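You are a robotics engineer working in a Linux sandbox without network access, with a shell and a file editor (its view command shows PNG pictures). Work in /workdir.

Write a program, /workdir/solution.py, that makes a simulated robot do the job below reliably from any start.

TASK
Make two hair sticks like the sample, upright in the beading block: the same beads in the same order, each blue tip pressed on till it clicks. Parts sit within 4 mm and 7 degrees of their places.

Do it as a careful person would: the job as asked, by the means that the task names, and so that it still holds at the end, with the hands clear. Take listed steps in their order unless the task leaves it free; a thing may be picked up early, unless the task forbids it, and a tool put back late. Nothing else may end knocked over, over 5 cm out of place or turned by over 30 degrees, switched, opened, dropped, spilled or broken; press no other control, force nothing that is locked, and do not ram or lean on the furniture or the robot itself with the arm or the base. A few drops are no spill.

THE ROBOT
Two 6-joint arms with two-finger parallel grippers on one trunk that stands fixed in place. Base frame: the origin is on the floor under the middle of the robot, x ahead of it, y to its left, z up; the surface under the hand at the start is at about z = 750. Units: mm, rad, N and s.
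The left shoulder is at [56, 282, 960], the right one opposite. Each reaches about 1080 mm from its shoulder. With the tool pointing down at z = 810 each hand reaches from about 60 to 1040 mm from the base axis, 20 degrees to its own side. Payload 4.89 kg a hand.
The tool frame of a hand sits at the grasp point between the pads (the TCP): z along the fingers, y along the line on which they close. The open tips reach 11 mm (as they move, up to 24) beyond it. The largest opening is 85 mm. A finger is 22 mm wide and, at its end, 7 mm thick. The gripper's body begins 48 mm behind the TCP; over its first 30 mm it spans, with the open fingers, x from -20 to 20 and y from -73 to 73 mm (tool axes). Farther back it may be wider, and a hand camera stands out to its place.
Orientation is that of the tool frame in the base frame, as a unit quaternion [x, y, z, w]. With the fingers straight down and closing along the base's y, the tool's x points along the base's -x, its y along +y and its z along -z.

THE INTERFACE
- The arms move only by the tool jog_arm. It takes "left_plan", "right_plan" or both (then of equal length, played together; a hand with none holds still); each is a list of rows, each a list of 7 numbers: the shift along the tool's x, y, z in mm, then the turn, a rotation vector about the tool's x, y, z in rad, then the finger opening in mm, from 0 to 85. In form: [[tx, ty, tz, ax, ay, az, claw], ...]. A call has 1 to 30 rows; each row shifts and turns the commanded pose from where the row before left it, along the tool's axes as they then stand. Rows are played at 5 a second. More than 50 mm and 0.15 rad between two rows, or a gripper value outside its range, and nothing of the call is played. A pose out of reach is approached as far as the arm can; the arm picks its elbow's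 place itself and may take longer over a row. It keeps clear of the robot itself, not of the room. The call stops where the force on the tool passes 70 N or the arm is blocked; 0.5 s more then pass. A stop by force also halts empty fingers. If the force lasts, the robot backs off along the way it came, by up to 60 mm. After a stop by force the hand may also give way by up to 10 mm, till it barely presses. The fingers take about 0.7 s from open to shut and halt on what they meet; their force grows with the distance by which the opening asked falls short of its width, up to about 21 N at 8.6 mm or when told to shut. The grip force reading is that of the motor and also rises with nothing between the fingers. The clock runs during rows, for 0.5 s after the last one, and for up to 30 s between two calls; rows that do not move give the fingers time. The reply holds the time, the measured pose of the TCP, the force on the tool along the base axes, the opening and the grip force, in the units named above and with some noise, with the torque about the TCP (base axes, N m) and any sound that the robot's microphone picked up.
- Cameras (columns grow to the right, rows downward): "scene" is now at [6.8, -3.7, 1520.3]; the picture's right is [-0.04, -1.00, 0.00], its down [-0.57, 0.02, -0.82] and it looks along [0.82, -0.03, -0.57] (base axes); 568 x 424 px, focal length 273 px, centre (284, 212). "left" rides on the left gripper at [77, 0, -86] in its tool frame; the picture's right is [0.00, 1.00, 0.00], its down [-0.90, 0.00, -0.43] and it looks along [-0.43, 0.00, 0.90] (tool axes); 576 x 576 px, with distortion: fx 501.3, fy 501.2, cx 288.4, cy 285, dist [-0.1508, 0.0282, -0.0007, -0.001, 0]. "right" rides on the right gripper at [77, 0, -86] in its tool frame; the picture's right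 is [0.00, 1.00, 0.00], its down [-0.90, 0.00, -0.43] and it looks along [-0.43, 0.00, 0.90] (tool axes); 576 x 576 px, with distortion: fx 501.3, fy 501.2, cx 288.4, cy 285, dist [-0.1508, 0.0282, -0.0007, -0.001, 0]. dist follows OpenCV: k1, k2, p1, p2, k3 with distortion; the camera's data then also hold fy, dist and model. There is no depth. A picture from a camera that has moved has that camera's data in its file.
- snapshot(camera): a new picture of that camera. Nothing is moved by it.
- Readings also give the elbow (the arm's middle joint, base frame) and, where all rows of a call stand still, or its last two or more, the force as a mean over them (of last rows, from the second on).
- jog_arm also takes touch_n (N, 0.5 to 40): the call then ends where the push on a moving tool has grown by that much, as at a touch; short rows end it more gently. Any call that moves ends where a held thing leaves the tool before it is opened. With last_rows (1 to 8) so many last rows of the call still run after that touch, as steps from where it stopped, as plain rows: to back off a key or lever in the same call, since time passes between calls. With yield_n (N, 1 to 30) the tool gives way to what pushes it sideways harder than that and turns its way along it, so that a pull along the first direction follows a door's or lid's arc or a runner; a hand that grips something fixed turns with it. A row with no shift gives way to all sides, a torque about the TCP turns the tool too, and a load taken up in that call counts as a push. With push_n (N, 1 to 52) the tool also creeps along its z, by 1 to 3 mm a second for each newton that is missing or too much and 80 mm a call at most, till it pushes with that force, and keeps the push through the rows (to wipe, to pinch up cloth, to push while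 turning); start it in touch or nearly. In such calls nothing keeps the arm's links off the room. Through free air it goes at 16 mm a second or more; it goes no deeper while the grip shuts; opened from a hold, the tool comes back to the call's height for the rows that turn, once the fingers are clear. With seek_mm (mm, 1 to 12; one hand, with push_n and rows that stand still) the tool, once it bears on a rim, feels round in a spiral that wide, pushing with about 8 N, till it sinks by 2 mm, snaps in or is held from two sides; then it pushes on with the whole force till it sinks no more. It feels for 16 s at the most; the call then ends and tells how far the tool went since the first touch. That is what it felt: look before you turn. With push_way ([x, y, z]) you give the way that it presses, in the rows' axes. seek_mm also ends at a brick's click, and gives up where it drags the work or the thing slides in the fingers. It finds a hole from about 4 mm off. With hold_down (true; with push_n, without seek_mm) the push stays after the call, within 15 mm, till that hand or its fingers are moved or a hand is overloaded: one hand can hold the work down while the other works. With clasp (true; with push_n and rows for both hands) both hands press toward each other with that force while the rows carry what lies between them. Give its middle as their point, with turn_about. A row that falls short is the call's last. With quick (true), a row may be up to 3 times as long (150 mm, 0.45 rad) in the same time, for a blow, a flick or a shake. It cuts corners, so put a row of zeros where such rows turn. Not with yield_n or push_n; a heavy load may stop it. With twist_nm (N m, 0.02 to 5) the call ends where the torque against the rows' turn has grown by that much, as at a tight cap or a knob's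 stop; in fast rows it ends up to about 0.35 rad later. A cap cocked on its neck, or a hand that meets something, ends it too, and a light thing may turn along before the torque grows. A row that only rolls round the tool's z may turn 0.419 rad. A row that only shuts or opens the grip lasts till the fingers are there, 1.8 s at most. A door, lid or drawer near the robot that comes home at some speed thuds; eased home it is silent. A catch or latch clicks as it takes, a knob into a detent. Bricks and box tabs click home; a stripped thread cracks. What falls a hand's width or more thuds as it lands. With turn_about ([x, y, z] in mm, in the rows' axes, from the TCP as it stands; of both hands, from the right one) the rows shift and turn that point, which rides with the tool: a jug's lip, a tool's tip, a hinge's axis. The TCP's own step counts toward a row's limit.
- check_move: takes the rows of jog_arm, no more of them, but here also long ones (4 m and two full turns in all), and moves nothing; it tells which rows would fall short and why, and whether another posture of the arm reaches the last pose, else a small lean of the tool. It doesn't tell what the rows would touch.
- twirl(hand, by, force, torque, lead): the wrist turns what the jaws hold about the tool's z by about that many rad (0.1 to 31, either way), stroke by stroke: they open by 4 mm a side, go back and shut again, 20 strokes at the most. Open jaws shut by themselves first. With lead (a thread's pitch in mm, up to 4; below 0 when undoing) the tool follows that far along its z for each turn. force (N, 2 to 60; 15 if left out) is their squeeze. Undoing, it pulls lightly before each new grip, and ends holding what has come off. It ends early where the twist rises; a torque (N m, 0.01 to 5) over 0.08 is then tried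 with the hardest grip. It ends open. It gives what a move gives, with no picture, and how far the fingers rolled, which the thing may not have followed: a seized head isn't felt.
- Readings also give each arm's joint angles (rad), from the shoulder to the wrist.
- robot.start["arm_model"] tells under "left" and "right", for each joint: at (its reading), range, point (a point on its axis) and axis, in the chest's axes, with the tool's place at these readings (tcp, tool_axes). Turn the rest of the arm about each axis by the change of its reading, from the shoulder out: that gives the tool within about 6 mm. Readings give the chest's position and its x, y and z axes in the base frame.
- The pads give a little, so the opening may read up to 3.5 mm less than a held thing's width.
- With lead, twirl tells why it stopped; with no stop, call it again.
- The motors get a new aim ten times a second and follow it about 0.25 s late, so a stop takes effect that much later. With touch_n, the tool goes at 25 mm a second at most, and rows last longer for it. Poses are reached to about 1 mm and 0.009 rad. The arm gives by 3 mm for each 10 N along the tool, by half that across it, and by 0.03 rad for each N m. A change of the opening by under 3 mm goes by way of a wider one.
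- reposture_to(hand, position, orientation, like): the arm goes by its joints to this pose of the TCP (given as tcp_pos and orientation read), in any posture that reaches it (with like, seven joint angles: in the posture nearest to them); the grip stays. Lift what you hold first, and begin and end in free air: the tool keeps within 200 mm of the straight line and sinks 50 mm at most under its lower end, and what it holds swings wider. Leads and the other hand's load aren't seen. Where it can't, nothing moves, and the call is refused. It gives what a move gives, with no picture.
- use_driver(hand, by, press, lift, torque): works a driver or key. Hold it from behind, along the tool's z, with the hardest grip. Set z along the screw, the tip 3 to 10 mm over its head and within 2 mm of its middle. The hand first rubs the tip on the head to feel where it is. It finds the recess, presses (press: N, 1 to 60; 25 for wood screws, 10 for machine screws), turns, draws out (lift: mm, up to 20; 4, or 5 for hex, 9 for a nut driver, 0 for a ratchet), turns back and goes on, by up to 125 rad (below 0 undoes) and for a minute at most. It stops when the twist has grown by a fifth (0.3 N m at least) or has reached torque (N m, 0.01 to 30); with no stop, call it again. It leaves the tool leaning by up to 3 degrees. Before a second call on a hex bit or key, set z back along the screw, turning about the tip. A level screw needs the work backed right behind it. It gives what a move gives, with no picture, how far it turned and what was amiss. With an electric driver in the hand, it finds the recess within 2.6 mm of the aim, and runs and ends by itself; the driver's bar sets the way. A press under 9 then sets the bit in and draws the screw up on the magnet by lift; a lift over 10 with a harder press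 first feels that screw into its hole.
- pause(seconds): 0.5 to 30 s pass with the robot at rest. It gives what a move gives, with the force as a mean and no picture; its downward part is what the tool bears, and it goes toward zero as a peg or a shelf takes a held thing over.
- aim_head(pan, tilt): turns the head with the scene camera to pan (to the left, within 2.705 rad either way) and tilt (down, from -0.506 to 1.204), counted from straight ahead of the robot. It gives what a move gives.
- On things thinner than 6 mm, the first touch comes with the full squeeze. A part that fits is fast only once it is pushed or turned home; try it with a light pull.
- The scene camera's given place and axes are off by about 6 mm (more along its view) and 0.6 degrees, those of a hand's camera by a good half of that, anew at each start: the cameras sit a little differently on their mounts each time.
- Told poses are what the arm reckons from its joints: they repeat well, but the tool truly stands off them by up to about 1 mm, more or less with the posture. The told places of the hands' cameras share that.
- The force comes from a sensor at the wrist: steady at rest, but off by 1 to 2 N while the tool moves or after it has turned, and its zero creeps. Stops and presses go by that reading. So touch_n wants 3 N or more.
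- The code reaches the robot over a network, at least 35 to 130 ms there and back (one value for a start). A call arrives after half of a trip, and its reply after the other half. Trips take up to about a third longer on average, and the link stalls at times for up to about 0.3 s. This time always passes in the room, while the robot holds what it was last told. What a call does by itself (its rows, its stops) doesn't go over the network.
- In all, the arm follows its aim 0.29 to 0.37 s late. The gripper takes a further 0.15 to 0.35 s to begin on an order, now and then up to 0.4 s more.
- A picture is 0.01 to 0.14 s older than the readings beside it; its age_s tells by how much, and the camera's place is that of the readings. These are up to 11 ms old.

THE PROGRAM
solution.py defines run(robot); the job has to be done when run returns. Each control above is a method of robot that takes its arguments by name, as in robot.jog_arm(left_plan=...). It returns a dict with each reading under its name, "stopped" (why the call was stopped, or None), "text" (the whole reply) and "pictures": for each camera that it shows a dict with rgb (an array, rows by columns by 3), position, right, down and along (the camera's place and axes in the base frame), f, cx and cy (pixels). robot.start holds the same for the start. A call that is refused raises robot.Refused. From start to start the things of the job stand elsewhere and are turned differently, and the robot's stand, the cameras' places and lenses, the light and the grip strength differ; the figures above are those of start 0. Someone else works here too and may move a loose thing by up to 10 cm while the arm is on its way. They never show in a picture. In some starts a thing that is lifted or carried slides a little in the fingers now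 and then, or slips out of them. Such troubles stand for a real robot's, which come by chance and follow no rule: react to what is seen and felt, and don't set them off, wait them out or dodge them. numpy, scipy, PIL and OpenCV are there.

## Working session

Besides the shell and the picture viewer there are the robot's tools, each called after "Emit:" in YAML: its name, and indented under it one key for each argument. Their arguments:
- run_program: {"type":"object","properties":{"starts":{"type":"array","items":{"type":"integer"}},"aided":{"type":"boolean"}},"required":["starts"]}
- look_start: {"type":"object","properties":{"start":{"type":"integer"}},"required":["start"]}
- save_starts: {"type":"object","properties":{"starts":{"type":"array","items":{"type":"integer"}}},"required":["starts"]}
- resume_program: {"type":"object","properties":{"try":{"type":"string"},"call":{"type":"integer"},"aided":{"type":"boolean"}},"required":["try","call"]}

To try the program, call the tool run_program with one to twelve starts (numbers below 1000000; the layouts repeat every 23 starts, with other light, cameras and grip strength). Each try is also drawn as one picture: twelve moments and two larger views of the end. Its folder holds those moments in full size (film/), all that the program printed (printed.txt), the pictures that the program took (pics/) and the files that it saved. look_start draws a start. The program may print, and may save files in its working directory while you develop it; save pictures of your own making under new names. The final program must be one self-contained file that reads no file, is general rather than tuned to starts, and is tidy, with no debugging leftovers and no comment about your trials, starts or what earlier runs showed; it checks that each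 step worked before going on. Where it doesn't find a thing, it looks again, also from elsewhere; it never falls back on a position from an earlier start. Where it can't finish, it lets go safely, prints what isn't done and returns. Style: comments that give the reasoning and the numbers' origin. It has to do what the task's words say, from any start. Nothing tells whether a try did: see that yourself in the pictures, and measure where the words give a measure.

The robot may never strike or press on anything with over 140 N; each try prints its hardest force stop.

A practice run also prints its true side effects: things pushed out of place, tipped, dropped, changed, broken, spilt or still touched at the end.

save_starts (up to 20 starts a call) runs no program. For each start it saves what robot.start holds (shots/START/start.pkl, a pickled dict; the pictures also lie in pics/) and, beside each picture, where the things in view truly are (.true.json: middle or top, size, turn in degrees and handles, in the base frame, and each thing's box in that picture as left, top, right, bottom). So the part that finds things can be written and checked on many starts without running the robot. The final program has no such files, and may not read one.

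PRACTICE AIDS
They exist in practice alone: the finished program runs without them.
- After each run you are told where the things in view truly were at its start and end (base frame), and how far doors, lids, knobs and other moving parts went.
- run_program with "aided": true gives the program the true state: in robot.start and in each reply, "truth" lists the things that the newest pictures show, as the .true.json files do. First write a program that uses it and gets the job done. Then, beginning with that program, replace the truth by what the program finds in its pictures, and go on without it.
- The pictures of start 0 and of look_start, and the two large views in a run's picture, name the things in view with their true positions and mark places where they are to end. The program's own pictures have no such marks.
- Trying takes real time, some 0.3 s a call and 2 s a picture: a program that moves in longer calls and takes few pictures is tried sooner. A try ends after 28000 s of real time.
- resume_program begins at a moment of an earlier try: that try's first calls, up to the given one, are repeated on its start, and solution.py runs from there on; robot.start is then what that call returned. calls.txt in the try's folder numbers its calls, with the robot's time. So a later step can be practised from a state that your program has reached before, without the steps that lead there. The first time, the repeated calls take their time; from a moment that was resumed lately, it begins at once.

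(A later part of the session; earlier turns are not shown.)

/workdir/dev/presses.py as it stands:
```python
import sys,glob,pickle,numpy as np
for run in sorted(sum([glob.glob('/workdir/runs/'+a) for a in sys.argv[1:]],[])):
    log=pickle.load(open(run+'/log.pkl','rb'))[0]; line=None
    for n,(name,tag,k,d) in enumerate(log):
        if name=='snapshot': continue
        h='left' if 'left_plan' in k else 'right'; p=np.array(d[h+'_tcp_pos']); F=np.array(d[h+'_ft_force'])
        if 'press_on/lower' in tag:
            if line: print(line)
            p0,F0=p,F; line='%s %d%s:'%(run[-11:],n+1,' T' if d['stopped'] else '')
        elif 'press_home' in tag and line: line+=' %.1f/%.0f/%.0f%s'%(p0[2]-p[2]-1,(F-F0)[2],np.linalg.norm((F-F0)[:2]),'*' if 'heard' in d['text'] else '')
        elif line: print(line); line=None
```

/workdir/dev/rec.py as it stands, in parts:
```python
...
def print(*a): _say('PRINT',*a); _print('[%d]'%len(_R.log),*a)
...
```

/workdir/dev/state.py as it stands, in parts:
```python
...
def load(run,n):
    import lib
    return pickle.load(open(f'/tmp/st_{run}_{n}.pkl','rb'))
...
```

Emit:
run_program:
  starts: [13,14,15,16,17,18,19,21,22,5,12,20]
  aided: true

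```text
start 13: the program ran to its end; ended at 1166 s after 626 calls; force stops 0; side effects: none; picture: runs/016_start13/film.png
truly, at the start (base frame, mm): hair stick middle [745.0, -50.0, 774.0], turned 0.0 degrees; barrel bead middle [866.0, 127.0, 765.0], turned 110.0 degrees; disc bead middle [797.0, 82.0, 763.0], turned 33.0 degrees; round bead middle [780.0, 176.0, 765.0], turned 59.0 degrees; small bead middle [821.0, -111.0, 764.0], turned 158.0 degrees; hair stick middle [792.0, -50.0, 774.0], turned 0.0 degrees; disc bead middle [757.0, -338.0, 759.0], turned -58.0 degrees; round bead middle [927.0, -230.0, 765.0], turned -107.0 degrees; small bead middle [894.0, -275.0, 764.0], turned -60.0 degrees; pointed tip middle [868.0, -168.0, 767.0], turned 3.0 degrees; pointed tip middle [904.0, -160.0, 767.0], turned 8.0 degrees; painted t-shirt middle [603.0, 489.0, 782.0], its own corners (two of the hem, then the upper outer ends) [[524.0, 485.0, 751.0], [596.0, 493.0, 751.0], [652.0, 391.0, 751.0], [548.0, 566.0, 751.0]], the middle of its top edge [687.0, 467.0, 755.0], 20% lying open; flat paint brush middle [755.0, 285.0, 754.0], turned -98.0 degrees; resin brush middle [788.0, 285.0, 753.0], turned -94.0 degrees; yellow pendant middle [830.0, 510.0, 805.0], turned -90.0 degrees; banding wheel middle [830.0, 510.0, 798.0], turned to -0.0 degrees (shut 0.0, open 360.0)
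truly, at the end (base frame, mm): hair stick middle [875.0, -9.0, 850.0], turned 44.0 degrees; barrel bead middle [876.0, -88.0, 883.0], turned 115.0 degrees; disc bead middle [876.0, -8.0, 895.0], turned 25.0 degrees; round bead middle [876.0, -88.0, 907.0], turned 104.0 degrees; small bead middle [875.0, -8.0, 921.0], turned 139.0 degrees; hair stick middle [876.0, -89.0, 850.0], turned -125.0 degrees; barrel bead middle [875.0, -8.0, 883.0], turned -132.0 degrees; disc bead middle [876.0, -88.0, 895.0], turned -39.0 degrees; small bead middle [876.0, -88.0, 921.0], turned -47.0 degrees; pointed tip middle [877.0, -88.0, 936.0], turned 15.0 degrees; pointed tip middle [875.0, -8.0, 936.0], turned -6.0 degrees; painted t-shirt middle [603.0, 489.0, 782.0], its own corners (two of the hem, then the upper outer ends) [[524.0, 485.0, 751.0], [596.0, 493.0, 751.0], [652.0, 391.0, 751.0], [548.0, 566.0, 751.0]], the middle of its top edge [687.0, 467.0, 755.0], 20% lying open
truly, parts that move: banding wheel turns from 0 (shut) to 360 (open) degrees: -0 at the start, -0 to -0 on the way, -0 at the end; curing lamp button slides from 0 (shut) to 2 (open) mm: -0 at the start, -0 to -0 on the way, -0 at the end
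[110] The sample, from the collar up: red bead, white bead, green bead, yellow bead
[126] Trying again: the right arm did not arrive: stopped in row 8 (right hand): the held thing left the tool; the commanded pose is now the measured one.
[186] Trying again: the right arm did not arrive: stopped in row 12 (right hand): the held thing left the tool; the commanded pose is now the measured one.
[626] Both hair sticks stand finished in the block.
[626] calls 626 cpu 223 06:57 07:34

start 14: the program ran to its end; ended at 1031 s after 540 calls; force stops 0; side effects: none; picture: runs/016_start14/film.png
truly, at the start (base frame, mm): hair stick middle [745.0, 100.0, 774.0], turned 0.0 degrees; barrel bead middle [874.0, 278.0, 765.0], turned 122.0 degrees; disc bead middle [778.0, 374.0, 758.0], turned 88.0 degrees; round bead middle [950.0, 174.0, 765.0], turned -8.0 degrees; small bead middle [934.0, 35.0, 764.0], turned -19.0 degrees; hair stick middle [792.0, 100.0, 774.0], turned 0.0 degrees; barrel bead middle [827.0, -21.0, 765.0], turned -84.0 degrees; disc bead middle [726.0, 301.0, 763.0], turned 104.0 degrees; round bead middle [766.0, -91.0, 765.0], turned 55.0 degrees; small bead middle [884.0, -46.0, 764.0], turned 134.0 degrees; pointed tip middle [812.0, 364.0, 757.0], turned -92.0 degrees; pointed tip middle [942.0, -27.0, 767.0], turned 32.0 degrees; flat paint brush middle [755.0, 435.0, 754.0], turned -98.0 degrees; resin brush middle [788.0, 435.0, 753.0], turned -94.0 degrees; wooden liner brush middle [765.0, -245.0, 753.0], turned 103.0 degrees; painted t-shirt middle [603.0, 639.0, 782.0], its own corners (two of the hem, then the upper outer ends) [[524.0, 635.0, 751.0], [596.0, 643.0, 751.0], [652.0, 541.0, 751.0], [548.0,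 716.0, 751.0]], the middle of its top edge [687.0, 617.0, 755.0], 20% lying open
truly, at the end (base frame, mm): hair stick middle [876.0, 141.0, 850.0], turned -40.0 degrees; barrel bead middle [876.0, 141.0, 883.0], turned 115.0 degrees; disc bead middle [877.0, 141.0, 895.0], turned 163.0 degrees; round bead middle [875.0, 62.0, 907.0], turned 18.0 degrees; small bead middle [875.0, 62.0, 921.0], turned -52.0 degrees; hair stick middle [875.0, 61.0, 850.0], turned -71.0 degrees; barrel bead middle [875.0, 62.0, 883.0], turned -83.0 degrees; disc bead middle [875.0, 62.0, 895.0], turned 158.0 degrees; round bead middle [877.0, 141.0, 907.0], turned 14.0 degrees; small bead middle [877.0, 141.0, 921.0], turned 138.0 degrees; pointed tip middle [877.0, 141.0, 936.0], turned 32.0 degrees; polishing cloth middle [621.0, -555.0, 768.0], its own corners [[553.0, -480.0, 755.0], [535.0, -563.0, 756.0], [702.0, -577.0, 751.0], [662.0, -457.0, 751.0]], 24% lying open; painted t-shirt middle [603.0, 639.0, 782.0], its own corners (two of the hem, then the upper outer ends) [[524.0, 635.0, 751.0], [596.0, 643.0, 751.0], [652.0, 541.0, 751.0], [548.0, 716.0, 751.0]], the middle of its top edge [687.0, 617.0, 755.0], 20% lying open; flat paint brush middle [755.0, 435.0, 754.0], turned -98.0 degrees
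truly, parts that move: banding wheel turns from 0 (shut) to 360 (open) degrees: -0 at the start, -0 to -0 on the way, -0 at the end
[86] The sample, from the collar up: red bead, white bead, green bead, yellow bead
[540] Both hair sticks stand finished in the block.
[540] calls 540 cpu 184 06:58 07:29

start 15: the program ran to its end; ended at 994 s after 559 calls; force stops 0; side effects: none; picture: runs/016_start15/film.png
truly, at the start (base frame, mm): hair stick middle [695.0, 0.0, 774.0], turned 0.0 degrees; barrel bead middle [813.0, 179.0, 765.0], turned 112.0 degrees; disc bead middle [677.0, -136.0, 763.0], turned 47.0 degrees; round bead middle [765.0, 248.0, 758.0], turned 70.0 degrees; small bead middle [701.0, 208.0, 764.0], turned -103.0 degrees; hair stick middle [742.0, 0.0, 774.0], turned 0.0 degrees; barrel bead middle [846.0, -162.0, 765.0], turned -56.0 degrees; disc bead middle [674.0, -179.0, 763.0], turned 6.0 degrees; round bead middle [790.0, -225.0, 765.0], turned 93.0 degrees; small bead middle [905.0, -72.0, 764.0], turned 129.0 degrees; pointed tip middle [735.0, 119.0, 767.0], turned 100.0 degrees; pointed tip middle [894.0, -136.0, 767.0], turned 83.0 degrees; flat paint brush middle [705.0, 335.0, 754.0], turned -98.0 degrees; resin brush middle [752.0, 336.0, 753.0], turned -96.0 degrees; blue paint jar lid middle [825.0, -275.0, 785.0], turned -80.0 degrees; mixing dish middle [840.0, 300.0, 763.0], turned -60.0 degrees
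truly, at the end (base frame, mm): hair stick middle [825.0, 40.0, 850.0], turned -16.0 degrees; barrel bead middle [825.0, 39.0, 883.0], turned 98.0 degrees; disc bead middle [825.0, 39.0, 895.0], turned 63.0 degrees; round bead middle [825.0, 40.0, 907.0], turned -56.0 degrees; small bead middle [824.0, 40.0, 921.0], turned -45.0 degrees; hair stick middle [827.0, -40.0, 850.0], turned -47.0 degrees; barrel bead middle [827.0, -40.0, 883.0], turned -62.0 degrees; disc bead middle [828.0, -40.0, 895.0], turned -14.0 degrees; round bead middle [828.0, -40.0, 907.0], turned 76.0 degrees; small bead middle [829.0, -40.0, 921.0], turned 121.0 degrees; pointed tip middle [824.0, 40.0, 936.0], turned 110.0 degrees; painted t-shirt middle [553.0, 539.0, 782.0], its own corners (two of the hem, then the upper outer ends) [[474.0, 535.0, 751.0], [546.0, 543.0, 751.0], [602.0, 441.0, 751.0], [498.0, 616.0, 751.0]], the middle of its top edge [637.0, 517.0, 755.0], 20% lying open; polishing cloth middle [571.0, -655.0, 768.0], its own corners [[503.0, -580.0, 755.0], [484.0, -663.0, 756.0], [652.0, -677.0, 751.0], [612.0, -557.0, 751.0]], 24% lying open; flat paint brush middle [705.0, 335.0, 754.0], turned -98.0 degrees; wooden liner brush middle [715.0, -345.0, 753.0], turned 103.0 degrees
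truly, parts that move: banding wheel turns from 0 (shut) to 360 (open) degrees: -0 at the start, -0 to -0 on the way, -0 at the end; curing lamp button slides from 0 (shut) to 2 (open) mm: -0 at the start, -0 to -0 on the way, -0 at the end; curing lamp drawer slides from 0 (shut) to 100 (open) mm: 0 at the start, 0 to 0 on the way, 0 at the end
[93] The sample, from the collar up: red bead, white bead, green bead, yellow bead
[205] Trying again: the white bead is no longer where it was.
[559] Both hair sticks stand finished in the block.
[559] calls 559 cpu 188 06:57 07:30

start 16: the program ran to its end; ended at 1067 s after 581 calls; force stops 0; side effects: none; picture: runs/016_start16/film.png
truly, at the start (base frame, mm): hair stick middle [695.0, 0.0, 774.0], turned 0.0 degrees; barrel bead middle [705.0, 224.0, 765.0], turned -163.0 degrees; round bead middle [755.0, 243.0, 757.0], turned 166.0 degrees; small bead middle [899.0, -60.0, 764.0], turned -25.0 degrees; hair stick middle [742.0, 0.0, 774.0], turned 0.0 degrees; barrel bead middle [762.0, -269.0, 757.0], turned 48.0 degrees; disc bead middle [689.0, -194.0, 763.0], turned 119.0 degrees; round bead middle [878.0, -152.0, 765.0], turned -167.0 degrees; small bead middle [831.0, -168.0, 764.0], turned -62.0 degrees; pointed tip middle [804.0, 189.0, 767.0], turned 28.0 degrees; pointed tip middle [709.0, 181.0, 767.0], turned -22.0 degrees; wooden liner brush middle [715.0, -345.0, 753.0], turned 103.0 degrees; flat paint brush middle [705.0, 335.0, 754.0], turned -98.0 degrees; resin brush middle [738.0, 335.0, 753.0], turned -94.0 degrees; blue paint jar lid middle [825.0, -275.0, 785.0], turned -80.0 degrees; cotton bud middle [785.0, -360.0, 752.0], turned 70.0 degrees
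truly, at the end (base frame, mm): hair stick middle [825.0, 41.0, 850.0], turned -16.0 degrees; barrel bead middle [826.0, -41.0, 883.0], turned 162.0 degrees; disc bead middle [826.0, -41.0, 895.0], turned -4.0 degrees; round bead middle [826.0, -41.0, 907.0], turned 172.0 degrees; small bead middle [826.0, -41.0, 921.0], turned -30.0 degrees; hair stick middle [826.0, -41.0, 850.0], turned -48.0 degrees; barrel bead middle [824.0, 41.0, 883.0], turned -108.0 degrees; disc bead middle [824.0, 41.0, 895.0], turned -50.0 degrees; round bead middle [825.0, 41.0, 907.0], turned -159.0 degrees; small bead middle [824.0, 41.0, 921.0], turned -67.0 degrees; pointed tip middle [824.0, 42.0, 936.0], turned 21.0 degrees; painted t-shirt middle [553.0, 539.0, 782.0], its own corners (two of the hem, then the upper outer ends) [[474.0, 535.0, 751.0], [546.0, 543.0, 751.0], [602.0, 441.0, 751.0], [498.0, 616.0, 751.0]], the middle of its top edge [637.0, 517.0, 755.0], 20% lying open; polishing cloth middle [571.0, -655.0, 768.0], its own corners [[503.0, -580.0, 755.0], [484.0, -663.0, 756.0], [652.0, -677.0, 751.0], [612.0, -557.0, 751.0]], 24% lying open; flat paint brush middle [705.0, 335.0, 754.0], turned -98.0 degrees; wooden liner brush middle [715.0, -345.0, 753.0], turned 103.0 degrees; resin brush middle [738.0, 335.0, 753.0], turned -94.0 degrees
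truly, parts that move: banding wheel turns from 0 (shut) to 360 (open) degrees: -0 at the start, -0 to -0 on the way, -0 at the end; curing lamp button slides from 0 (shut) to 2 (open) mm: -0 at the start, -0 to -0 on the way, -0 at the end
[93] The sample, from the collar up: red bead, white bead, green bead, yellow bead
[581] Both hair sticks stand finished in the block.
[581] calls 581 cpu 201 06:58 07:32

start 17: the program ran to its end; ended at 1032 s after 564 calls; force stops 0; side effects: none; picture: runs/016_start17/film.png
truly, at the start (base frame, mm): hair stick middle [745.0, -50.0, 774.0], turned 0.0 degrees; barrel bead middle [876.0, 81.0, 765.0], turned 100.0 degrees; disc bead middle [945.0, -193.0, 763.0], turned 119.0 degrees; round bead middle [792.0, 156.0, 765.0], turned -51.0 degrees; small bead middle [736.0, 168.0, 764.0], turned 156.0 degrees; hair stick middle [792.0, -50.0, 774.0], turned 0.0 degrees; disc bead middle [951.0, -271.0, 763.0], turned 126.0 degrees; round bead middle [720.0, -234.0, 765.0], turned -158.0 degrees; small bead middle [827.0, 95.0, 764.0], turned 105.0 degrees; pointed tip middle [761.0, -176.0, 767.0], turned -65.0 degrees; pointed tip middle [864.0, -274.0, 767.0], turned -10.0 degrees; wooden liner brush middle [765.0, -395.0, 753.0], turned 103.0 degrees; blue paint jar lid middle [875.0, -325.0, 785.0], turned -80.0 degrees; flat paint brush middle [755.0, 285.0, 754.0], turned -98.0 degrees; blue paint jar middle [875.0, -325.0, 768.0], turned -80.0 degrees; cotton bud middle [835.0, -410.0, 752.0], turned 70.0 degrees
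truly, at the end (base frame, mm): hair stick middle [875.0, -10.0, 850.0], turned -12.0 degrees; barrel bead middle [876.0, -9.0, 883.0], turned 94.0 degrees; disc bead middle [874.0, -88.0, 895.0], turned 128.0 degrees; round bead middle [874.0, -88.0, 907.0], turned 14.0 degrees; small bead middle [876.0, -9.0, 921.0], turned 150.0 degrees; hair stick middle [874.0, -89.0, 850.0], turned -55.0 degrees; barrel bead middle [874.0, -88.0, 883.0], turned -96.0 degrees; disc bead middle [876.0, -9.0, 895.0], turned 142.0 degrees; round bead middle [876.0, -9.0, 907.0], turned 145.0 degrees; small bead middle [874.0, -87.0, 921.0], turned 103.0 degrees; painted t-shirt middle [603.0, 489.0, 782.0], its own corners (two of the hem, then the upper outer ends) [[524.0, 485.0, 751.0], [596.0, 493.0, 751.0], [652.0, 391.0, 751.0], [548.0, 566.0, 751.0]], the middle of its top edge [687.0, 467.0, 755.0], 20% lying open
truly, parts that move: banding wheel turns from 0 (shut) to 360 (open) degrees: -0 at the start, -0 to -0 on the way, -0 at the end; curing lamp button slides from 0 (shut) to 2 (open) mm: -0 at the start, -0 to -0 on the way, -0 at the end
[94] The sample, from the collar up: red bead, white bead, green bead, yellow bead
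[564] Both hair sticks stand finished in the block.
[564] calls 564 cpu 192 06:58 07:30

start 18: the program ran to its end; ended at 984 s after 528 calls; force stops 0; side effects: none; picture: runs/016_start18/film.png
truly, at the start (base frame, mm): hair stick middle [695.0, 100.0, 774.0], turned 0.0 degrees; barrel bead middle [749.0, 375.0, 760.0], turned -132.0 degrees; disc bead middle [689.0, 342.0, 758.0], turned -46.0 degrees; round bead middle [732.0, 307.0, 765.0], turned 16.0 degrees; small bead middle [797.0, 234.0, 764.0], turned -154.0 degrees; hair stick middle [742.0, 100.0, 774.0], turned 0.0 degrees; barrel bead middle [877.0, -2.0, 765.0], turned -7.0 degrees; disc bead middle [738.0, -72.0, 763.0], turned 5.0 degrees; round bead middle [782.0, -150.0, 757.0], turned -153.0 degrees; small bead middle [654.0, -87.0, 757.0], turned 97.0 degrees; pointed tip middle [782.0, 319.0, 767.0], turned 8.0 degrees; pointed tip middle [837.0, -42.0, 767.0], turned 38.0 degrees; flat paint brush middle [705.0, 435.0, 754.0], turned -98.0 degrees; resin brush middle [741.0, 445.0, 753.0], turned -90.0 degrees; mixing dish middle [840.0, 400.0, 763.0], turned -60.0 degrees; sample middle [882.0, 250.0, 852.0], turned -90.0 degrees
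truly, at the end (base frame, mm): hair stick middle [826.0, 140.0, 850.0], turned -41.0 degrees; barrel bead middle [826.0, 140.0, 883.0], turned -175.0 degrees; disc bead middle [827.0, 60.0, 895.0], turned -84.0 degrees; round bead middle [828.0, 140.0, 907.0], turned 70.0 degrees; small bead middle [827.0, 60.0, 921.0], turned -171.0 degrees; hair stick middle [826.0, 60.0, 850.0], turned -63.0 degrees; barrel bead middle [827.0, 60.0, 883.0], turned -2.0 degrees; disc bead middle [827.0, 140.0, 895.0], turned 25.0 degrees; round bead middle [828.0, 60.0, 907.0], turned -85.0 degrees; small bead middle [828.0, 140.0, 921.0], turned -128.0 degrees; pointed tip middle [828.0, 140.0, 936.0], turned 35.0 degrees; polishing cloth middle [571.0, -555.0, 768.0], its own corners [[503.0, -480.0, 755.0], [485.0, -563.0, 756.0], [652.0, -577.0, 751.0], [612.0, -457.0, 751.0]], 24% lying open; painted t-shirt middle [553.0, 639.0, 782.0], its own corners (two of the hem, then the upper outer ends) [[474.0, 635.0, 751.0], [546.0, 643.0, 751.0], [602.0, 541.0, 751.0], [498.0, 716.0, 751.0]], the middle of its top edge [637.0, 617.0, 755.0], 20% lying open; flat paint brush middle [705.0, 435.0, 753.0], turned -98.0 degrees; resin brush middle [741.0, 445.0, 753.0], turned -90.0 degrees
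truly, parts that move: curing lamp button slides from 0 (shut) to 2 (open) mm: -0 at the start, -0 to -0 on the way, -0 at the end; banding wheel turns from 0 (shut) to 360 (open) degrees: -0 at the start, -0 to -0 on the way, -0 at the end
[85] The sample, from the collar up: red bead, white bead, green bead, yellow bead
[528] Both hair sticks stand finished in the block.
[528] calls 528 cpu 177 06:58 07:28

start 19: the program ran to its end; ended at 1011 s after 543 calls; force stops 0; side effects: none; picture: runs/016_start19/film.png
truly, at the start (base frame, mm): hair stick middle [695.0, 51.0, 774.0], turned 0.0 degrees; barrel bead middle [748.0, 315.0, 759.0], turned 40.0 degrees; round bead middle [624.0, 66.0, 758.0], turned -43.0 degrees; small bead middle [738.0, 251.0, 764.0], turned -21.0 degrees; hair stick middle [742.0, 51.0, 774.0], turned 0.0 degrees; barrel bead middle [695.0, 223.0, 765.0], turned -53.0 degrees; disc bead middle [702.0, -216.0, 758.0], turned -48.0 degrees; round bead middle [775.0, -153.0, 765.0], turned 56.0 degrees; small bead middle [699.0, -148.0, 764.0], turned 129.0 degrees; pointed tip middle [830.0, 257.0, 767.0], turned -11.0 degrees; pointed tip middle [861.0, -111.0, 767.0], turned 168.0 degrees; flat paint brush middle [705.0, 385.0, 754.0], turned -98.0 degrees; resin brush middle [738.0, 385.0, 753.0], turned -94.0 degrees; sample middle [882.0, 200.0, 852.0], turned -90.0 degrees; mixing dish middle [840.0, 350.0, 763.0], turned -60.0 degrees; wooden liner brush middle [715.0, -295.0, 753.0], turned 104.0 degrees
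truly, at the end (base frame, mm): hair stick middle [826.0, 89.0, 850.0], turned -40.0 degrees; barrel bead middle [827.0, 89.0, 883.0], turned -25.0 degrees; disc bead middle [826.0, 8.0, 895.0], turned -46.0 degrees; round bead middle [826.0, 8.0, 907.0], turned -30.0 degrees; small bead middle [826.0, 8.0, 921.0], turned 4.0 degrees; hair stick middle [825.0, 9.0, 850.0], turned -70.0 degrees; barrel bead middle [826.0, 9.0, 883.0], turned 16.0 degrees; disc bead middle [827.0, 89.0, 895.0], turned -26.0 degrees; round bead middle [828.0, 89.0, 907.0], turned 99.0 degrees; small bead middle [828.0, 89.0, 921.0], turned 138.0 degrees; pointed tip middle [828.0, 88.0, 936.0], turned 167.0 degrees; painted t-shirt middle [553.0, 589.0, 782.0], its own corners (two of the hem, then the upper outer ends) [[474.0, 585.0, 751.0], [546.0, 593.0, 751.0], [602.0, 491.0, 751.0], [498.0, 666.0, 751.0]], the middle of its top edge [637.0, 567.0, 755.0], 20% lying open; polishing cloth middle [571.0, -605.0, 768.0], its own corners [[503.0, -530.0, 755.0], [485.0, -613.0, 756.0], [653.0, -626.0, 751.0], [612.0, -507.0, 751.0]], 24% lying open; flat paint brush middle [705.0, 385.0, 754.0], turned -98.0 degrees; resin brush middle [738.0, 385.0, 753.0], turned -94.0 degrees; wooden liner brush middle [715.0, -295.0, 753.0], turned 104.0 degrees
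truly, parts that move: banding wheel turns from 0 (shut) to 360 (open) degrees: -0 at the start, -0 to -0 on the way, -0 at the end; curing lamp drawer slides from 0 (shut) to 100 (open) mm: 0 at the start, 0 to 0 on the way, 0 at the end
[91] The sample, from the collar up: red bead, white bead, green bead, yellow bead
[543] Both hair sticks stand finished in the block.
[543] calls 543 cpu 189 06:58 07:31

start 21: the program ran to its end; ended at 1009 s after 522 calls; force stops 0; side effects: none; picture: runs/016_start21/film.png
truly, at the start (base frame, mm): hair stick middle [695.0, 100.0, 774.0], turned 0.0 degrees; barrel bead middle [704.0, 341.0, 759.0], turned 7.0 degrees; disc bead middle [778.0, 205.0, 763.0], turned -55.0 degrees; round bead middle [837.0, 313.0, 765.0], turned -89.0 degrees; small bead middle [770.0, 38.0, 764.0], turned -85.0 degrees; hair stick middle [742.0, 100.0, 774.0], turned 0.0 degrees; barrel bead middle [780.0, -146.0, 757.0], turned 140.0 degrees; disc bead middle [677.0, -166.0, 755.0], turned 140.0 degrees; round bead middle [827.0, -46.0, 765.0], turned -173.0 degrees; small bead middle [816.0, 5.0, 764.0], turned -63.0 degrees; pointed tip middle [716.0, 280.0, 767.0], turned -48.0 degrees; pointed tip middle [896.0, -128.0, 767.0], turned 149.0 degrees; wooden liner brush middle [715.0, -245.0, 753.0], turned 103.0 degrees; blue paint jar lid middle [825.0, -175.0, 785.0], turned -80.0 degrees; flat paint brush middle [705.0, 435.0, 754.0], turned -99.0 degrees; cotton bud middle [785.0, -260.0, 752.0], turned 70.0 degrees
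truly, at the end (base frame, mm): hair stick middle [826.0, 140.0, 850.0], turned -41.0 degrees; barrel bead middle [827.0, 140.0, 883.0], turned 34.0 degrees; disc bead middle [827.0, 139.0, 895.0], turned -54.0 degrees; round bead middle [828.0, 140.0, 907.0], turned -99.0 degrees; small bead middle [821.0, 61.0, 921.0], turned -75.0 degrees; hair stick middle [823.0, 61.0, 850.0], turned -68.0 degrees; barrel bead middle [822.0, 61.0, 883.0], turned -119.0 degrees; disc bead middle [822.0, 61.0, 895.0], turned 64.0 degrees; round bead middle [822.0, 61.0, 907.0], turned -175.0 degrees; small bead middle [828.0, 140.0, 921.0], turned -85.0 degrees; pointed tip middle [828.0, 139.0, 936.0], turned -179.0 degrees; polishing cloth middle [571.0, -555.0, 768.0], its own corners [[503.0, -480.0, 755.0], [485.0, -563.0, 756.0], [652.0, -577.0, 751.0], [612.0, -457.0, 751.0]], 24% lying open; painted t-shirt middle [553.0, 639.0, 782.0], its own corners (two of the hem, then the upper outer ends) [[474.0, 635.0, 751.0], [546.0, 643.0, 751.0], [602.0, 541.0, 751.0], [498.0, 716.0, 751.0]], the middle of its top edge [637.0, 617.0, 755.0], 20% lying open; flat paint brush middle [705.0, 435.0, 754.0], turned -99.0 degrees; resin brush middle [738.0, 435.0, 753.0], turned -94.0 degrees
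truly, parts that move: banding wheel turns from 0 (shut) to 360 (open) degrees: -0 at the start, -0 to -0 on the way, -0 at the end
[85] The sample, from the collar up: red bead, white bead, green bead, yellow bead
[522] Both hair sticks stand finished in the block.
[522] calls 522 cpu 172 06:58 07:29

start 22: the program ran to its end; ended at 996 s after 535 calls; force stops 0; side effects: none; picture: runs/016_start22/film.png
truly, at the start (base frame, mm): hair stick middle [695.0, 50.0, 774.0], turned 0.0 degrees; barrel bead middle [669.0, 255.0, 765.0], turned -108.0 degrees; disc bead middle [908.0, 39.0, 763.0], turned -47.0 degrees; round bead middle [724.0, 293.0, 757.0], turned 175.0 degrees; small bead middle [635.0, 89.0, 756.0], turned -160.0 degrees; hair stick middle [742.0, 50.0, 774.0], turned 0.0 degrees; barrel bead middle [736.0, -212.0, 757.0], turned -168.0 degrees; disc bead middle [904.0, -151.0, 763.0], turned 178.0 degrees; round bead middle [812.0, -167.0, 765.0], turned -45.0 degrees; small bead middle [857.0, -140.0, 764.0], turned 128.0 degrees; pointed tip middle [776.0, 162.0, 767.0], turned -166.0 degrees; pointed tip middle [724.0, -105.0, 767.0], turned -125.0 degrees; wooden liner brush middle [715.0, -295.0, 753.0], turned 103.0 degrees; blue paint jar lid middle [825.0, -225.0, 785.0], turned -80.0 degrees; blue paint jar middle [825.0, -225.0, 768.0], turned -80.0 degrees; cotton bud middle [785.0, -310.0, 752.0], turned 70.0 degrees
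truly, at the end (base frame, mm): hair stick middle [823.0, 89.0, 850.0], turned -38.0 degrees; barrel bead middle [823.0, 89.0, 883.0], turned -52.0 degrees; disc bead middle [827.0, 11.0, 895.0], turned -27.0 degrees; round bead middle [822.0, 89.0, 907.0], turned 139.0 degrees; small bead middle [822.0, 89.0, 921.0], turned -127.0 degrees; hair stick middle [826.0, 10.0, 850.0], turned -67.0 degrees; barrel bead middle [827.0, 11.0, 883.0], turned -154.0 degrees; disc bead middle [822.0, 89.0, 895.0], turned -179.0 degrees; round bead middle [828.0, 11.0, 907.0], turned -54.0 degrees; small bead middle [828.0, 11.0, 921.0], turned 116.0 degrees; pointed tip middle [822.0, 89.0, 936.0], turned -174.0 degrees; painted t-shirt middle [553.0, 589.0, 782.0], its own corners (two of the hem, then the upper outer ends) [[474.0, 585.0, 751.0], [546.0, 593.0, 751.0], [602.0, 491.0, 751.0], [498.0, 666.0, 751.0]], the middle of its top edge [637.0, 567.0, 755.0], 20% lying open; polishing cloth middle [571.0, -605.0, 768.0], its own corners [[503.0, -530.0, 755.0], [485.0, -613.0, 756.0], [652.0, -627.0, 751.0], [612.0, -507.0, 751.0]], 24% lying open; flat paint brush middle [705.0, 385.0, 754.0], turned -98.0 degrees; resin brush middle [738.0, 385.0, 753.0], turned -94.0 degrees; wooden liner brush middle [715.0, -295.0, 753.0], turned 103.0 degrees
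truly, parts that move: banding wheel turns from 0 (shut) to 360 (open) degrees: -0 at the start, -0 to -0 on the way, -0 at the end
[84] The sample, from the collar up: red bead, white bead, green bead, yellow bead
[535] Both hair sticks stand finished in the block.
[535] calls 535 cpu 190 06:58 07:30

start 5: the program ran to its end; ended at 1110 s after 593 calls; force stops 0; side effects: none; picture: runs/016_start5/film.png
truly, at the start (base frame, mm): hair stick middle [745.0, -50.0, 774.0], turned 0.0 degrees; barrel bead middle [807.0, 230.0, 759.0], turned 135.0 degrees; disc bead middle [798.0, -179.0, 763.0], turned -32.0 degrees; round bead middle [819.0, 112.0, 765.0], turned 28.0 degrees; small bead middle [739.0, 167.0, 764.0], turned 152.0 degrees; hair stick middle [792.0, -50.0, 774.0], turned 0.0 degrees; barrel bead middle [822.0, -4.0, 765.0], turned 177.0 degrees; disc bead middle [938.0, -215.0, 763.0], turned -13.0 degrees; round bead middle [740.0, -290.0, 757.0], turned 51.0 degrees; small bead middle [929.0, -166.0, 764.0], turned -16.0 degrees; pointed tip middle [793.0, 178.0, 767.0], turned 33.0 degrees; wooden liner brush middle [765.0, -395.0, 753.0], turned 103.0 degrees; blue paint jar lid middle [875.0, -325.0, 785.0], turned -80.0 degrees; blue paint jar middle [875.0, -325.0, 768.0], turned -80.0 degrees; cotton bud middle [835.0, -410.0, 752.0], turned 70.0 degrees; flat paint brush middle [755.0, 285.0, 754.0], turned -98.0 degrees
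truly, at the end (base frame, mm): hair stick middle [875.0, -11.0, 850.0], turned -15.0 degrees; barrel bead middle [876.0, -12.0, 883.0], turned -91.0 degrees; disc bead middle [876.0, -12.0, 895.0], turned -33.0 degrees; round bead middle [876.0, -12.0, 907.0], turned 49.0 degrees; small bead middle [876.0, -12.0, 921.0], turned -154.0 degrees; hair stick middle [875.0, -91.0, 850.0], turned -51.0 degrees; barrel bead middle [875.0, -92.0, 883.0], turned 162.0 degrees; disc bead middle [875.0, -93.0, 895.0], turned -11.0 degrees; round bead middle [876.0, -92.0, 907.0], turned 40.0 degrees; small bead middle [876.0, -93.0, 921.0], turned -17.0 degrees; pointed tip middle [876.0, -12.0, 936.0], turned 84.0 degrees; painted t-shirt middle [603.0, 489.0, 782.0], its own corners (two of the hem, then the upper outer ends) [[524.0, 485.0, 751.0], [596.0, 493.0, 751.0], [652.0, 391.0, 751.0], [548.0, 566.0, 751.0]], the middle of its top edge [687.0, 467.0, 755.0], 20% lying open
truly, parts that move: banding wheel turns from 0 (shut) to 360 (open) degrees: -0 at the start, -0 to -0 on the way, -0 at the end; curing lamp button slides from 0 (shut) to 2 (open) mm: -0 at the start, -0 to -0 on the way, -0 at the end; curing lamp drawer slides from 0 (shut) to 100 (open) mm: 0 at the start, 0 to 0 on the way, 0 at the end
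[110] The sample, from the collar up: red bead, white bead, green bead, yellow bead
[430] Trying again: the white bead is no longer where it was.
[593] Both hair sticks stand finished in the block.
[593] calls 593 cpu 204 06:57 07:33

start 12: the program ran to its end; ended at 968 s after 513 calls; force stops 0; side effects: none; picture: runs/016_start12/film.png
truly, at the start (base frame, mm): hair stick middle [695.0, 150.0, 774.0], turned 0.0 degrees; barrel bead middle [802.0, 343.0, 765.0], turned 106.0 degrees; disc bead middle [751.0, 365.0, 763.0], turned -109.0 degrees; round bead middle [731.0, 27.0, 765.0], turned -78.0 degrees; small bead middle [907.0, 128.0, 764.0], turned 2.0 degrees; hair stick middle [742.0, 150.0, 774.0], turned 0.0 degrees; disc bead middle [737.0, -47.0, 763.0], turned -141.0 degrees; small bead middle [699.0, -29.0, 764.0], turned 78.0 degrees; pointed tip middle [622.0, 190.0, 757.0], turned -123.0 degrees; pointed tip middle [677.0, -73.0, 767.0], turned -145.0 degrees; wooden liner brush middle [715.0, -195.0, 753.0], turned 103.0 degrees; cotton bud middle [785.0, -210.0, 752.0], turned 70.0 degrees; polishing cloth middle [571.0, -505.0, 768.0], its own corners [[503.0, -430.0, 755.0], [485.0, -513.0, 756.0], [652.0, -527.0, 751.0], [612.0, -407.0, 751.0]], 24% lying open; blue paint jar lid middle [825.0, -125.0, 785.0], turned -80.0 degrees; cotton bud middle [808.0, -235.0, 752.0], turned 81.0 degrees; blue paint jar middle [825.0, -125.0, 768.0], turned -80.0 degrees
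truly, at the end (base frame, mm): hair stick middle [826.0, 189.0, 850.0], turned -38.0 degrees; barrel bead middle [826.0, 188.0, 883.0], turned 103.0 degrees; disc bead middle [826.0, 188.0, 895.0], turned -67.0 degrees; round bead middle [828.0, 108.0, 907.0], turned -82.0 degrees; small bead middle [828.0, 108.0, 921.0], turned 18.0 degrees; hair stick middle [827.0, 109.0, 850.0], turned -67.0 degrees; barrel bead middle [828.0, 109.0, 883.0], turned -47.0 degrees; disc bead middle [828.0, 108.0, 895.0], turned -136.0 degrees; round bead middle [826.0, 188.0, 907.0], turned -43.0 degrees; small bead middle [826.0, 188.0, 921.0], turned 101.0 degrees; pointed tip middle [827.0, 188.0, 936.0], turned -96.0 degrees; polishing cloth middle [571.0, -505.0, 768.0], its own corners [[503.0, -430.0, 755.0], [485.0, -513.0, 756.0], [652.0, -527.0, 751.0], [612.0, -407.0, 751.0]], 24% lying open; painted t-shirt middle [553.0, 689.0, 782.0], its own corners (two of the hem, then the upper outer ends) [[474.0, 685.0, 751.0], [546.0, 693.0, 751.0], [602.0, 591.0, 751.0], [498.0, 766.0, 751.0]], the middle of its top edge [637.0, 667.0, 755.0], 20% lying open; flat paint brush middle [705.0, 485.0, 754.0], turned -98.0 degrees; resin brush middle [738.0, 485.0, 753.0], turned -94.0 degrees
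[85] The sample, from the collar up: red bead, white bead, green bead, yellow bead
[513] Both hair sticks stand finished in the block.
[513] calls 513 cpu 167 06:58 07:29

start 20: the program ran to its end; ended at 1108 s after 586 calls; force stops 0; side effects: none; picture: runs/016_start20/film.png
truly, at the start (base frame, mm): hair stick middle [745.0, 0.0, 774.0], turned 0.0 degrees; barrel bead middle [794.0, 194.0, 765.0], turned 5.0 degrees; disc bead middle [749.0, 129.0, 763.0], turned -82.0 degrees; round bead middle [818.0, 139.0, 765.0], turned 1.0 degrees; small bead middle [722.0, 246.0, 756.0], turned -174.0 degrees; hair stick middle [792.0, 0.0, 774.0], turned 0.0 degrees; barrel bead middle [763.0, -280.0, 757.0], turned 112.0 degrees; disc bead middle [875.0, 112.0, 763.0], turned 137.0 degrees; round bead middle [680.0, -176.0, 757.0], turned 69.0 degrees; small bead middle [863.0, -126.0, 764.0], turned 158.0 degrees; pointed tip middle [958.0, -49.0, 767.0], turned 20.0 degrees; pointed tip middle [959.0, 78.0, 767.0], turned -104.0 degrees; flat paint brush middle [755.0, 335.0, 754.0], turned -98.0 degrees; resin brush middle [788.0, 335.0, 753.0], turned -94.0 degrees; wooden liner brush middle [765.0, -345.0, 753.0], turned 103.0 degrees; mixing dish middle [890.0, 300.0, 763.0], turned -60.0 degrees
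truly, at the end (base frame, mm): hair stick middle [876.0, 40.0, 850.0], turned -6.0 degrees; barrel bead middle [878.0, -41.0, 883.0], turned 69.0 degrees; disc bead middle [878.0, -41.0, 895.0], turned -85.0 degrees; round bead middle [878.0, -41.0, 907.0], turned 15.0 degrees; small bead middle [878.0, 41.0, 921.0], turned -151.0 degrees; hair stick middle [877.0, -41.0, 850.0], turned -39.0 degrees; barrel bead middle [877.0, 41.0, 883.0], turned 10.0 degrees; disc bead middle [877.0, 41.0, 895.0], turned 126.0 degrees; round bead middle [877.0, 41.0, 907.0], turned -23.0 degrees; small bead middle [878.0, -41.0, 921.0], turned 157.0 degrees; pointed tip middle [877.0, 41.0, 936.0], turned -103.0 degrees; painted t-shirt middle [603.0, 539.0, 782.0], its own corners (two of the hem, then the upper outer ends) [[524.0, 535.0, 751.0], [596.0, 543.0, 751.0], [652.0, 441.0, 751.0], [548.0, 616.0, 751.0]], the middle of its top edge [687.0, 517.0, 755.0], 20% lying open; polishing cloth middle [621.0, -655.0, 768.0], its own corners [[553.0, -580.0, 755.0], [534.0, -663.0, 756.0], [702.0, -677.0, 751.0], [662.0, -557.0, 751.0]], 24% lying open
truly, parts that move: banding wheel turns from 0 (shut) to 360 (open) degrees: -0 at the start, -0 to -0 on the way, -0 at the end; curing lamp button slides from 0 (shut) to 2 (open) mm: -0 at the start, -0 to -0 on the way, -0 at the end
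[93] The sample, from the collar up: red bead, white bead, green bead, yellow bead
[586] Both hair sticks stand finished in the block.
[586] calls 586 cpu 201 06:57 07:33
```

```bash
cd /workdir; cat > dev/verdict.py <<'E'
import sys,glob,pickle,re,numpy as np
for run in sorted(sum([glob.glob('/workdir/runs/'+a) for a in sys.argv[1:]],[])):
    log=pickle.load(open(run+'/log.pkl','rb'))[0]; tips={}; heard=[]; stops=[]
    for n,(name,tag,k,d) in enumerate(log):
        t=d.get('truth') or []; t=t.get('things') if isinstance(t,dict) else t
        if name=='snapshot':
            for y in t:
                if y['name']=='pointed tip' and 930<y['centre'][2]<941: tips[round(y['centre'][1]/25)]=y['centre'][2]
        for l in d.get('text','').splitlines():
            if 'heard' in l: heard.append('%d:%s'%(n+1,l[7:]))
        if d.get('stopped') and 'slide_in' not in tag and 'set_down' not in tag: stops.append('%d:%s'%(n+1,tag.split('/')[-3]))
    print(run[-11:],'tips',list(tips.values()),heard,stops)
E
python3 dev/verdict.py '016*'; python3 dev/presses.py '016*' | cut -c1-170; grep -h "fit_held\|has_arrived F\|SETBACK" runs/016*/trace.txt | grep -E "cl=(0|1\.[0-2])|False|SETBACK" | cut -c1-170
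```

```text
016_start12 tips [936.0, 936.0] ['313:snap', '493:snap'] []
016_start13 tips [936.0, 936.0] ['418:snap', '605:snap'] ['126:line_up', '186:line_up']
016_start14 tips [936.0, 936.0, 936.0] ['336:snap', '520:snap'] []
016_start15 tips [936.0, 936.0] ['333:snap', '540:snap'] []
016_start16 tips [936.0, 936.0] ['369:snap', '560:snap'] []
016_start17 tips [937.0, 936.0] ['355:snap', '543:snap'] []
016_start18 tips [936.0, 936.0] ['325:snap', '509:snap'] []
016_start19 tips [936.0, 936.0] ['336:snap', '522:snap'] []
016_start20 tips [936.0, 936.0] ['375:snap', '565:snap'] []
016_start21 tips [936.0, 936.0] ['318:snap', '503:snap'] []
016_start22 tips [936.0, 936.0] ['332:snap', '515:snap'] []
/016_start5 tips [936.0, 936.0] ['364:snap', '573:snap'] []
016_start12 305: 0.3/1/1 1.8/2/1 2.6/3/1 2.8/4/1 3.3/6/0 4.3/7/1 4.9/9/1 8.0/7/0* 8.3/8/0 8.5/10/0 8.8/12/0 8.3/1/0
016_start12 486: -0.5/1/0 1.2/2/0 1.6/4/0 2.1/6/0 2.9/7/1 3.5/8/0 5.7/7/0* 7.5/7/0 7.6/9/0 7.8/12/0 7.6/1/0
016_start13 408: -0.1/0/1 1.9/0/1 2.6/1/1 4.0/2/1 4.8/3/1 5.3/5/1 5.9/6/1 6.8/8/0 7.1/9/0 9.5/8/0* 10.8/8/1 10.9/10/0 11.1/12/0 11.0/2/1
016_start13 596: 0.0/-0/0 1.1/0/0 2.3/2/0 2.8/3/0 3.2/4/1 4.2/5/1 4.7/7/0 5.3/8/0 8.4/6/0* 8.6/7/0 8.8/9/0 9.3/12/1 8.8/2/0
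016_start14 328: 0.4/1/0 1.2/1/0 2.0/3/0 2.7/5/0 3.7/6/0 4.3/8/0 4.9/9/1 7.9/7/1* 8.3/8/0 8.6/10/1 8.8/11/0 8.4/1/0
016_start14 511: 0.6/0/1 1.6/1/0 3.1/3/1 3.5/4/1 4.0/6/0 4.8/6/0 5.4/8/0 5.9/9/0 8.3/7/0* 9.1/9/0 9.6/11/0 9.0/-0/0
016_start15 326: -0.3/2/1 0.0/3/0 0.5/4/0 1.1/5/0 2.1/7/0 2.9/8/0 5.7/6/1* 6.0/7/0 6.5/10/0 6.2/2/0
016_start15 531: 0.7/0/0 2.2/1/0 3.2/2/0 4.0/4/0 4.5/6/1 5.3/7/0 6.2/8/0 6.5/10/1 9.1/7/0* 9.9/10/0 10.1/12/0 9.9/2/0
016_start16 360: 0.7/0/0 1.8/0/1 3.0/2/0 3.9/3/0 4.4/5/0 5.1/6/0 5.6/7/0 6.1/8/1 8.6/7/1* 9.7/8/1 9.9/10/1 10.1/12/1 9.8/3/1
016_start16 550: 0.6/0/0 1.8/0/0 3.6/0/0 4.7/2/1 5.2/3/1 5.5/5/1 6.5/6/1 7.3/7/1 7.7/8/1 9.5/7/1* 11.5/7/1 11.8/10/1 12.0/12/1 11.7/2/1
016_start17 344: 0.1/-0/1 1.8/-1/1 3.1/2/0 3.1/4/1 3.2/5/1 4.8/5/1 6.0/6/1 7.2/7/0 7.6/9/1 8.2/11/1 10.5/8/0* 11.0/10/0 11.4/12/1 11.2/2/1
016_start17 534: 0.8/-1/1 1.8/-0/1 3.1/2/1 3.8/3/1 4.2/4/1 5.0/6/1 5.9/7/1 6.5/9/0 8.4/7/1* 9.5/8/1 9.8/9/1 9.9/12/1 9.8/1/0
016_start18 317: -0.3/1/0 0.9/2/0 1.2/3/0 1.9/5/0 2.7/6/0 3.3/8/0 4.1/9/0 7.2/7/0* 7.4/8/1 7.7/12/1 7.6/2/0
016_start18 500: 0.5/-0/0 1.7/0/1 2.7/1/1 3.7/3/1 4.3/5/1 5.3/6/1 6.0/8/1 6.6/10/1 9.5/7/0* 9.9/8/1 10.3/12/1 9.7/1/0
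016_start19 328: 0.8/0/0 1.4/3/1 2.4/4/0 2.9/5/1 3.8/6/1 4.9/7/0 5.5/9/0 8.0/7/1* 8.9/8/1 9.1/10/0 9.3/3/1
016_start19 513: 0.8/0/0 2.0/2/0 3.2/3/1 3.6/4/1 4.0/5/0 4.8/6/0 5.3/7/0 6.1/9/1 9.0/7/1* 10.1/7/0 10.7/9/1 10.9/11/0 10.7/0/0
016_start20 366: 0.9/-1/0 1.7/-1/1 3.1/1/1 3.9/2/0 4.3/4/1 5.3/5/1 5.7/6/1 6.4/8/1 9.1/6/1* 10.2/8/1 10.4/10/0 11.0/11/0 10.6/2/1
016_start20 555: 1.0/-0/1 2.9/0/1 3.5/1/1 4.8/3/0 5.3/4/1 6.0/6/1 6.8/6/1 7.8/8/1 8.3/8/1 11.1/6/1* 12.1/7/1 12.3/8/0 14.8/8/0 14.9/10/0 14.7/4/1
016_start21 310: 0.9/0/1 1.8/1/0 2.8/2/1 3.1/4/1 3.8/6/1 5.1/7/1 5.5/8/1 8.2/7/1* 9.3/8/1 9.5/10/1 9.8/13/1 9.5/1/1
016_start21 495: -0.7/2/0 0.3/2/0 0.8/4/1 1.4/5/1 2.2/6/1 2.8/8/1 3.1/9/1 6.1/7/1* 6.7/9/1 6.9/11/1 6.9/3/0
016_start22 326: -0.2/1/0 0.4/2/1 1.4/4/1 1.7/5/1 2.2/7/1 4.5/5/1* 5.7/5/1 6.2/8/1 6.7/10/1 7.1/11/1 6.6/0/1
016_start22 507: 0.6/-0/1 1.5/2/1 2.6/3/1 3.1/4/1 3.8/6/1 4.2/7/1 5.1/8/0 7.9/7/1* 8.6/9/1 8.9/11/1 8.6/2/1
/016_start5 353: 0.2/-1/0 2.5/-0/0 3.4/0/0 4.3/2/0 5.4/3/0 6.0/5/1 6.9/6/0 7.2/6/0 7.9/8/0 8.8/10/0 11.7/7/0* 12.0/7/1 12.8/10/0 14.2/8/1 15.6/10/1 17.1/10/0 16.7/0/0
/016_start5 565: 0.3/1/1 1.3/3/0 1.5/4/0 2.6/6/0 2.9/6/0 3.5/8/0 4.0/9/1 7.0/7/1* 7.5/9/0 8.3/11/1 8.1/3/0
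[126] line_up SETBACK the right arm did not arrive: stopped in row 8 (right hand): the held thing left the tool; the commanded pose is now the measured one
[186] line_up SETBACK the right arm did not arrive: stopped in row 12 (right hand): the held thing left the tool; the commanded pose is now the measured one
[198] fit_held stick c=[15.68  0.37 34.18] a=[-0.66 -0.01 -0.75] cl=1.28 cr=0.00 ERR=[ 1.3 -0.1 -1.5] tilt 1/2  0.4s
```

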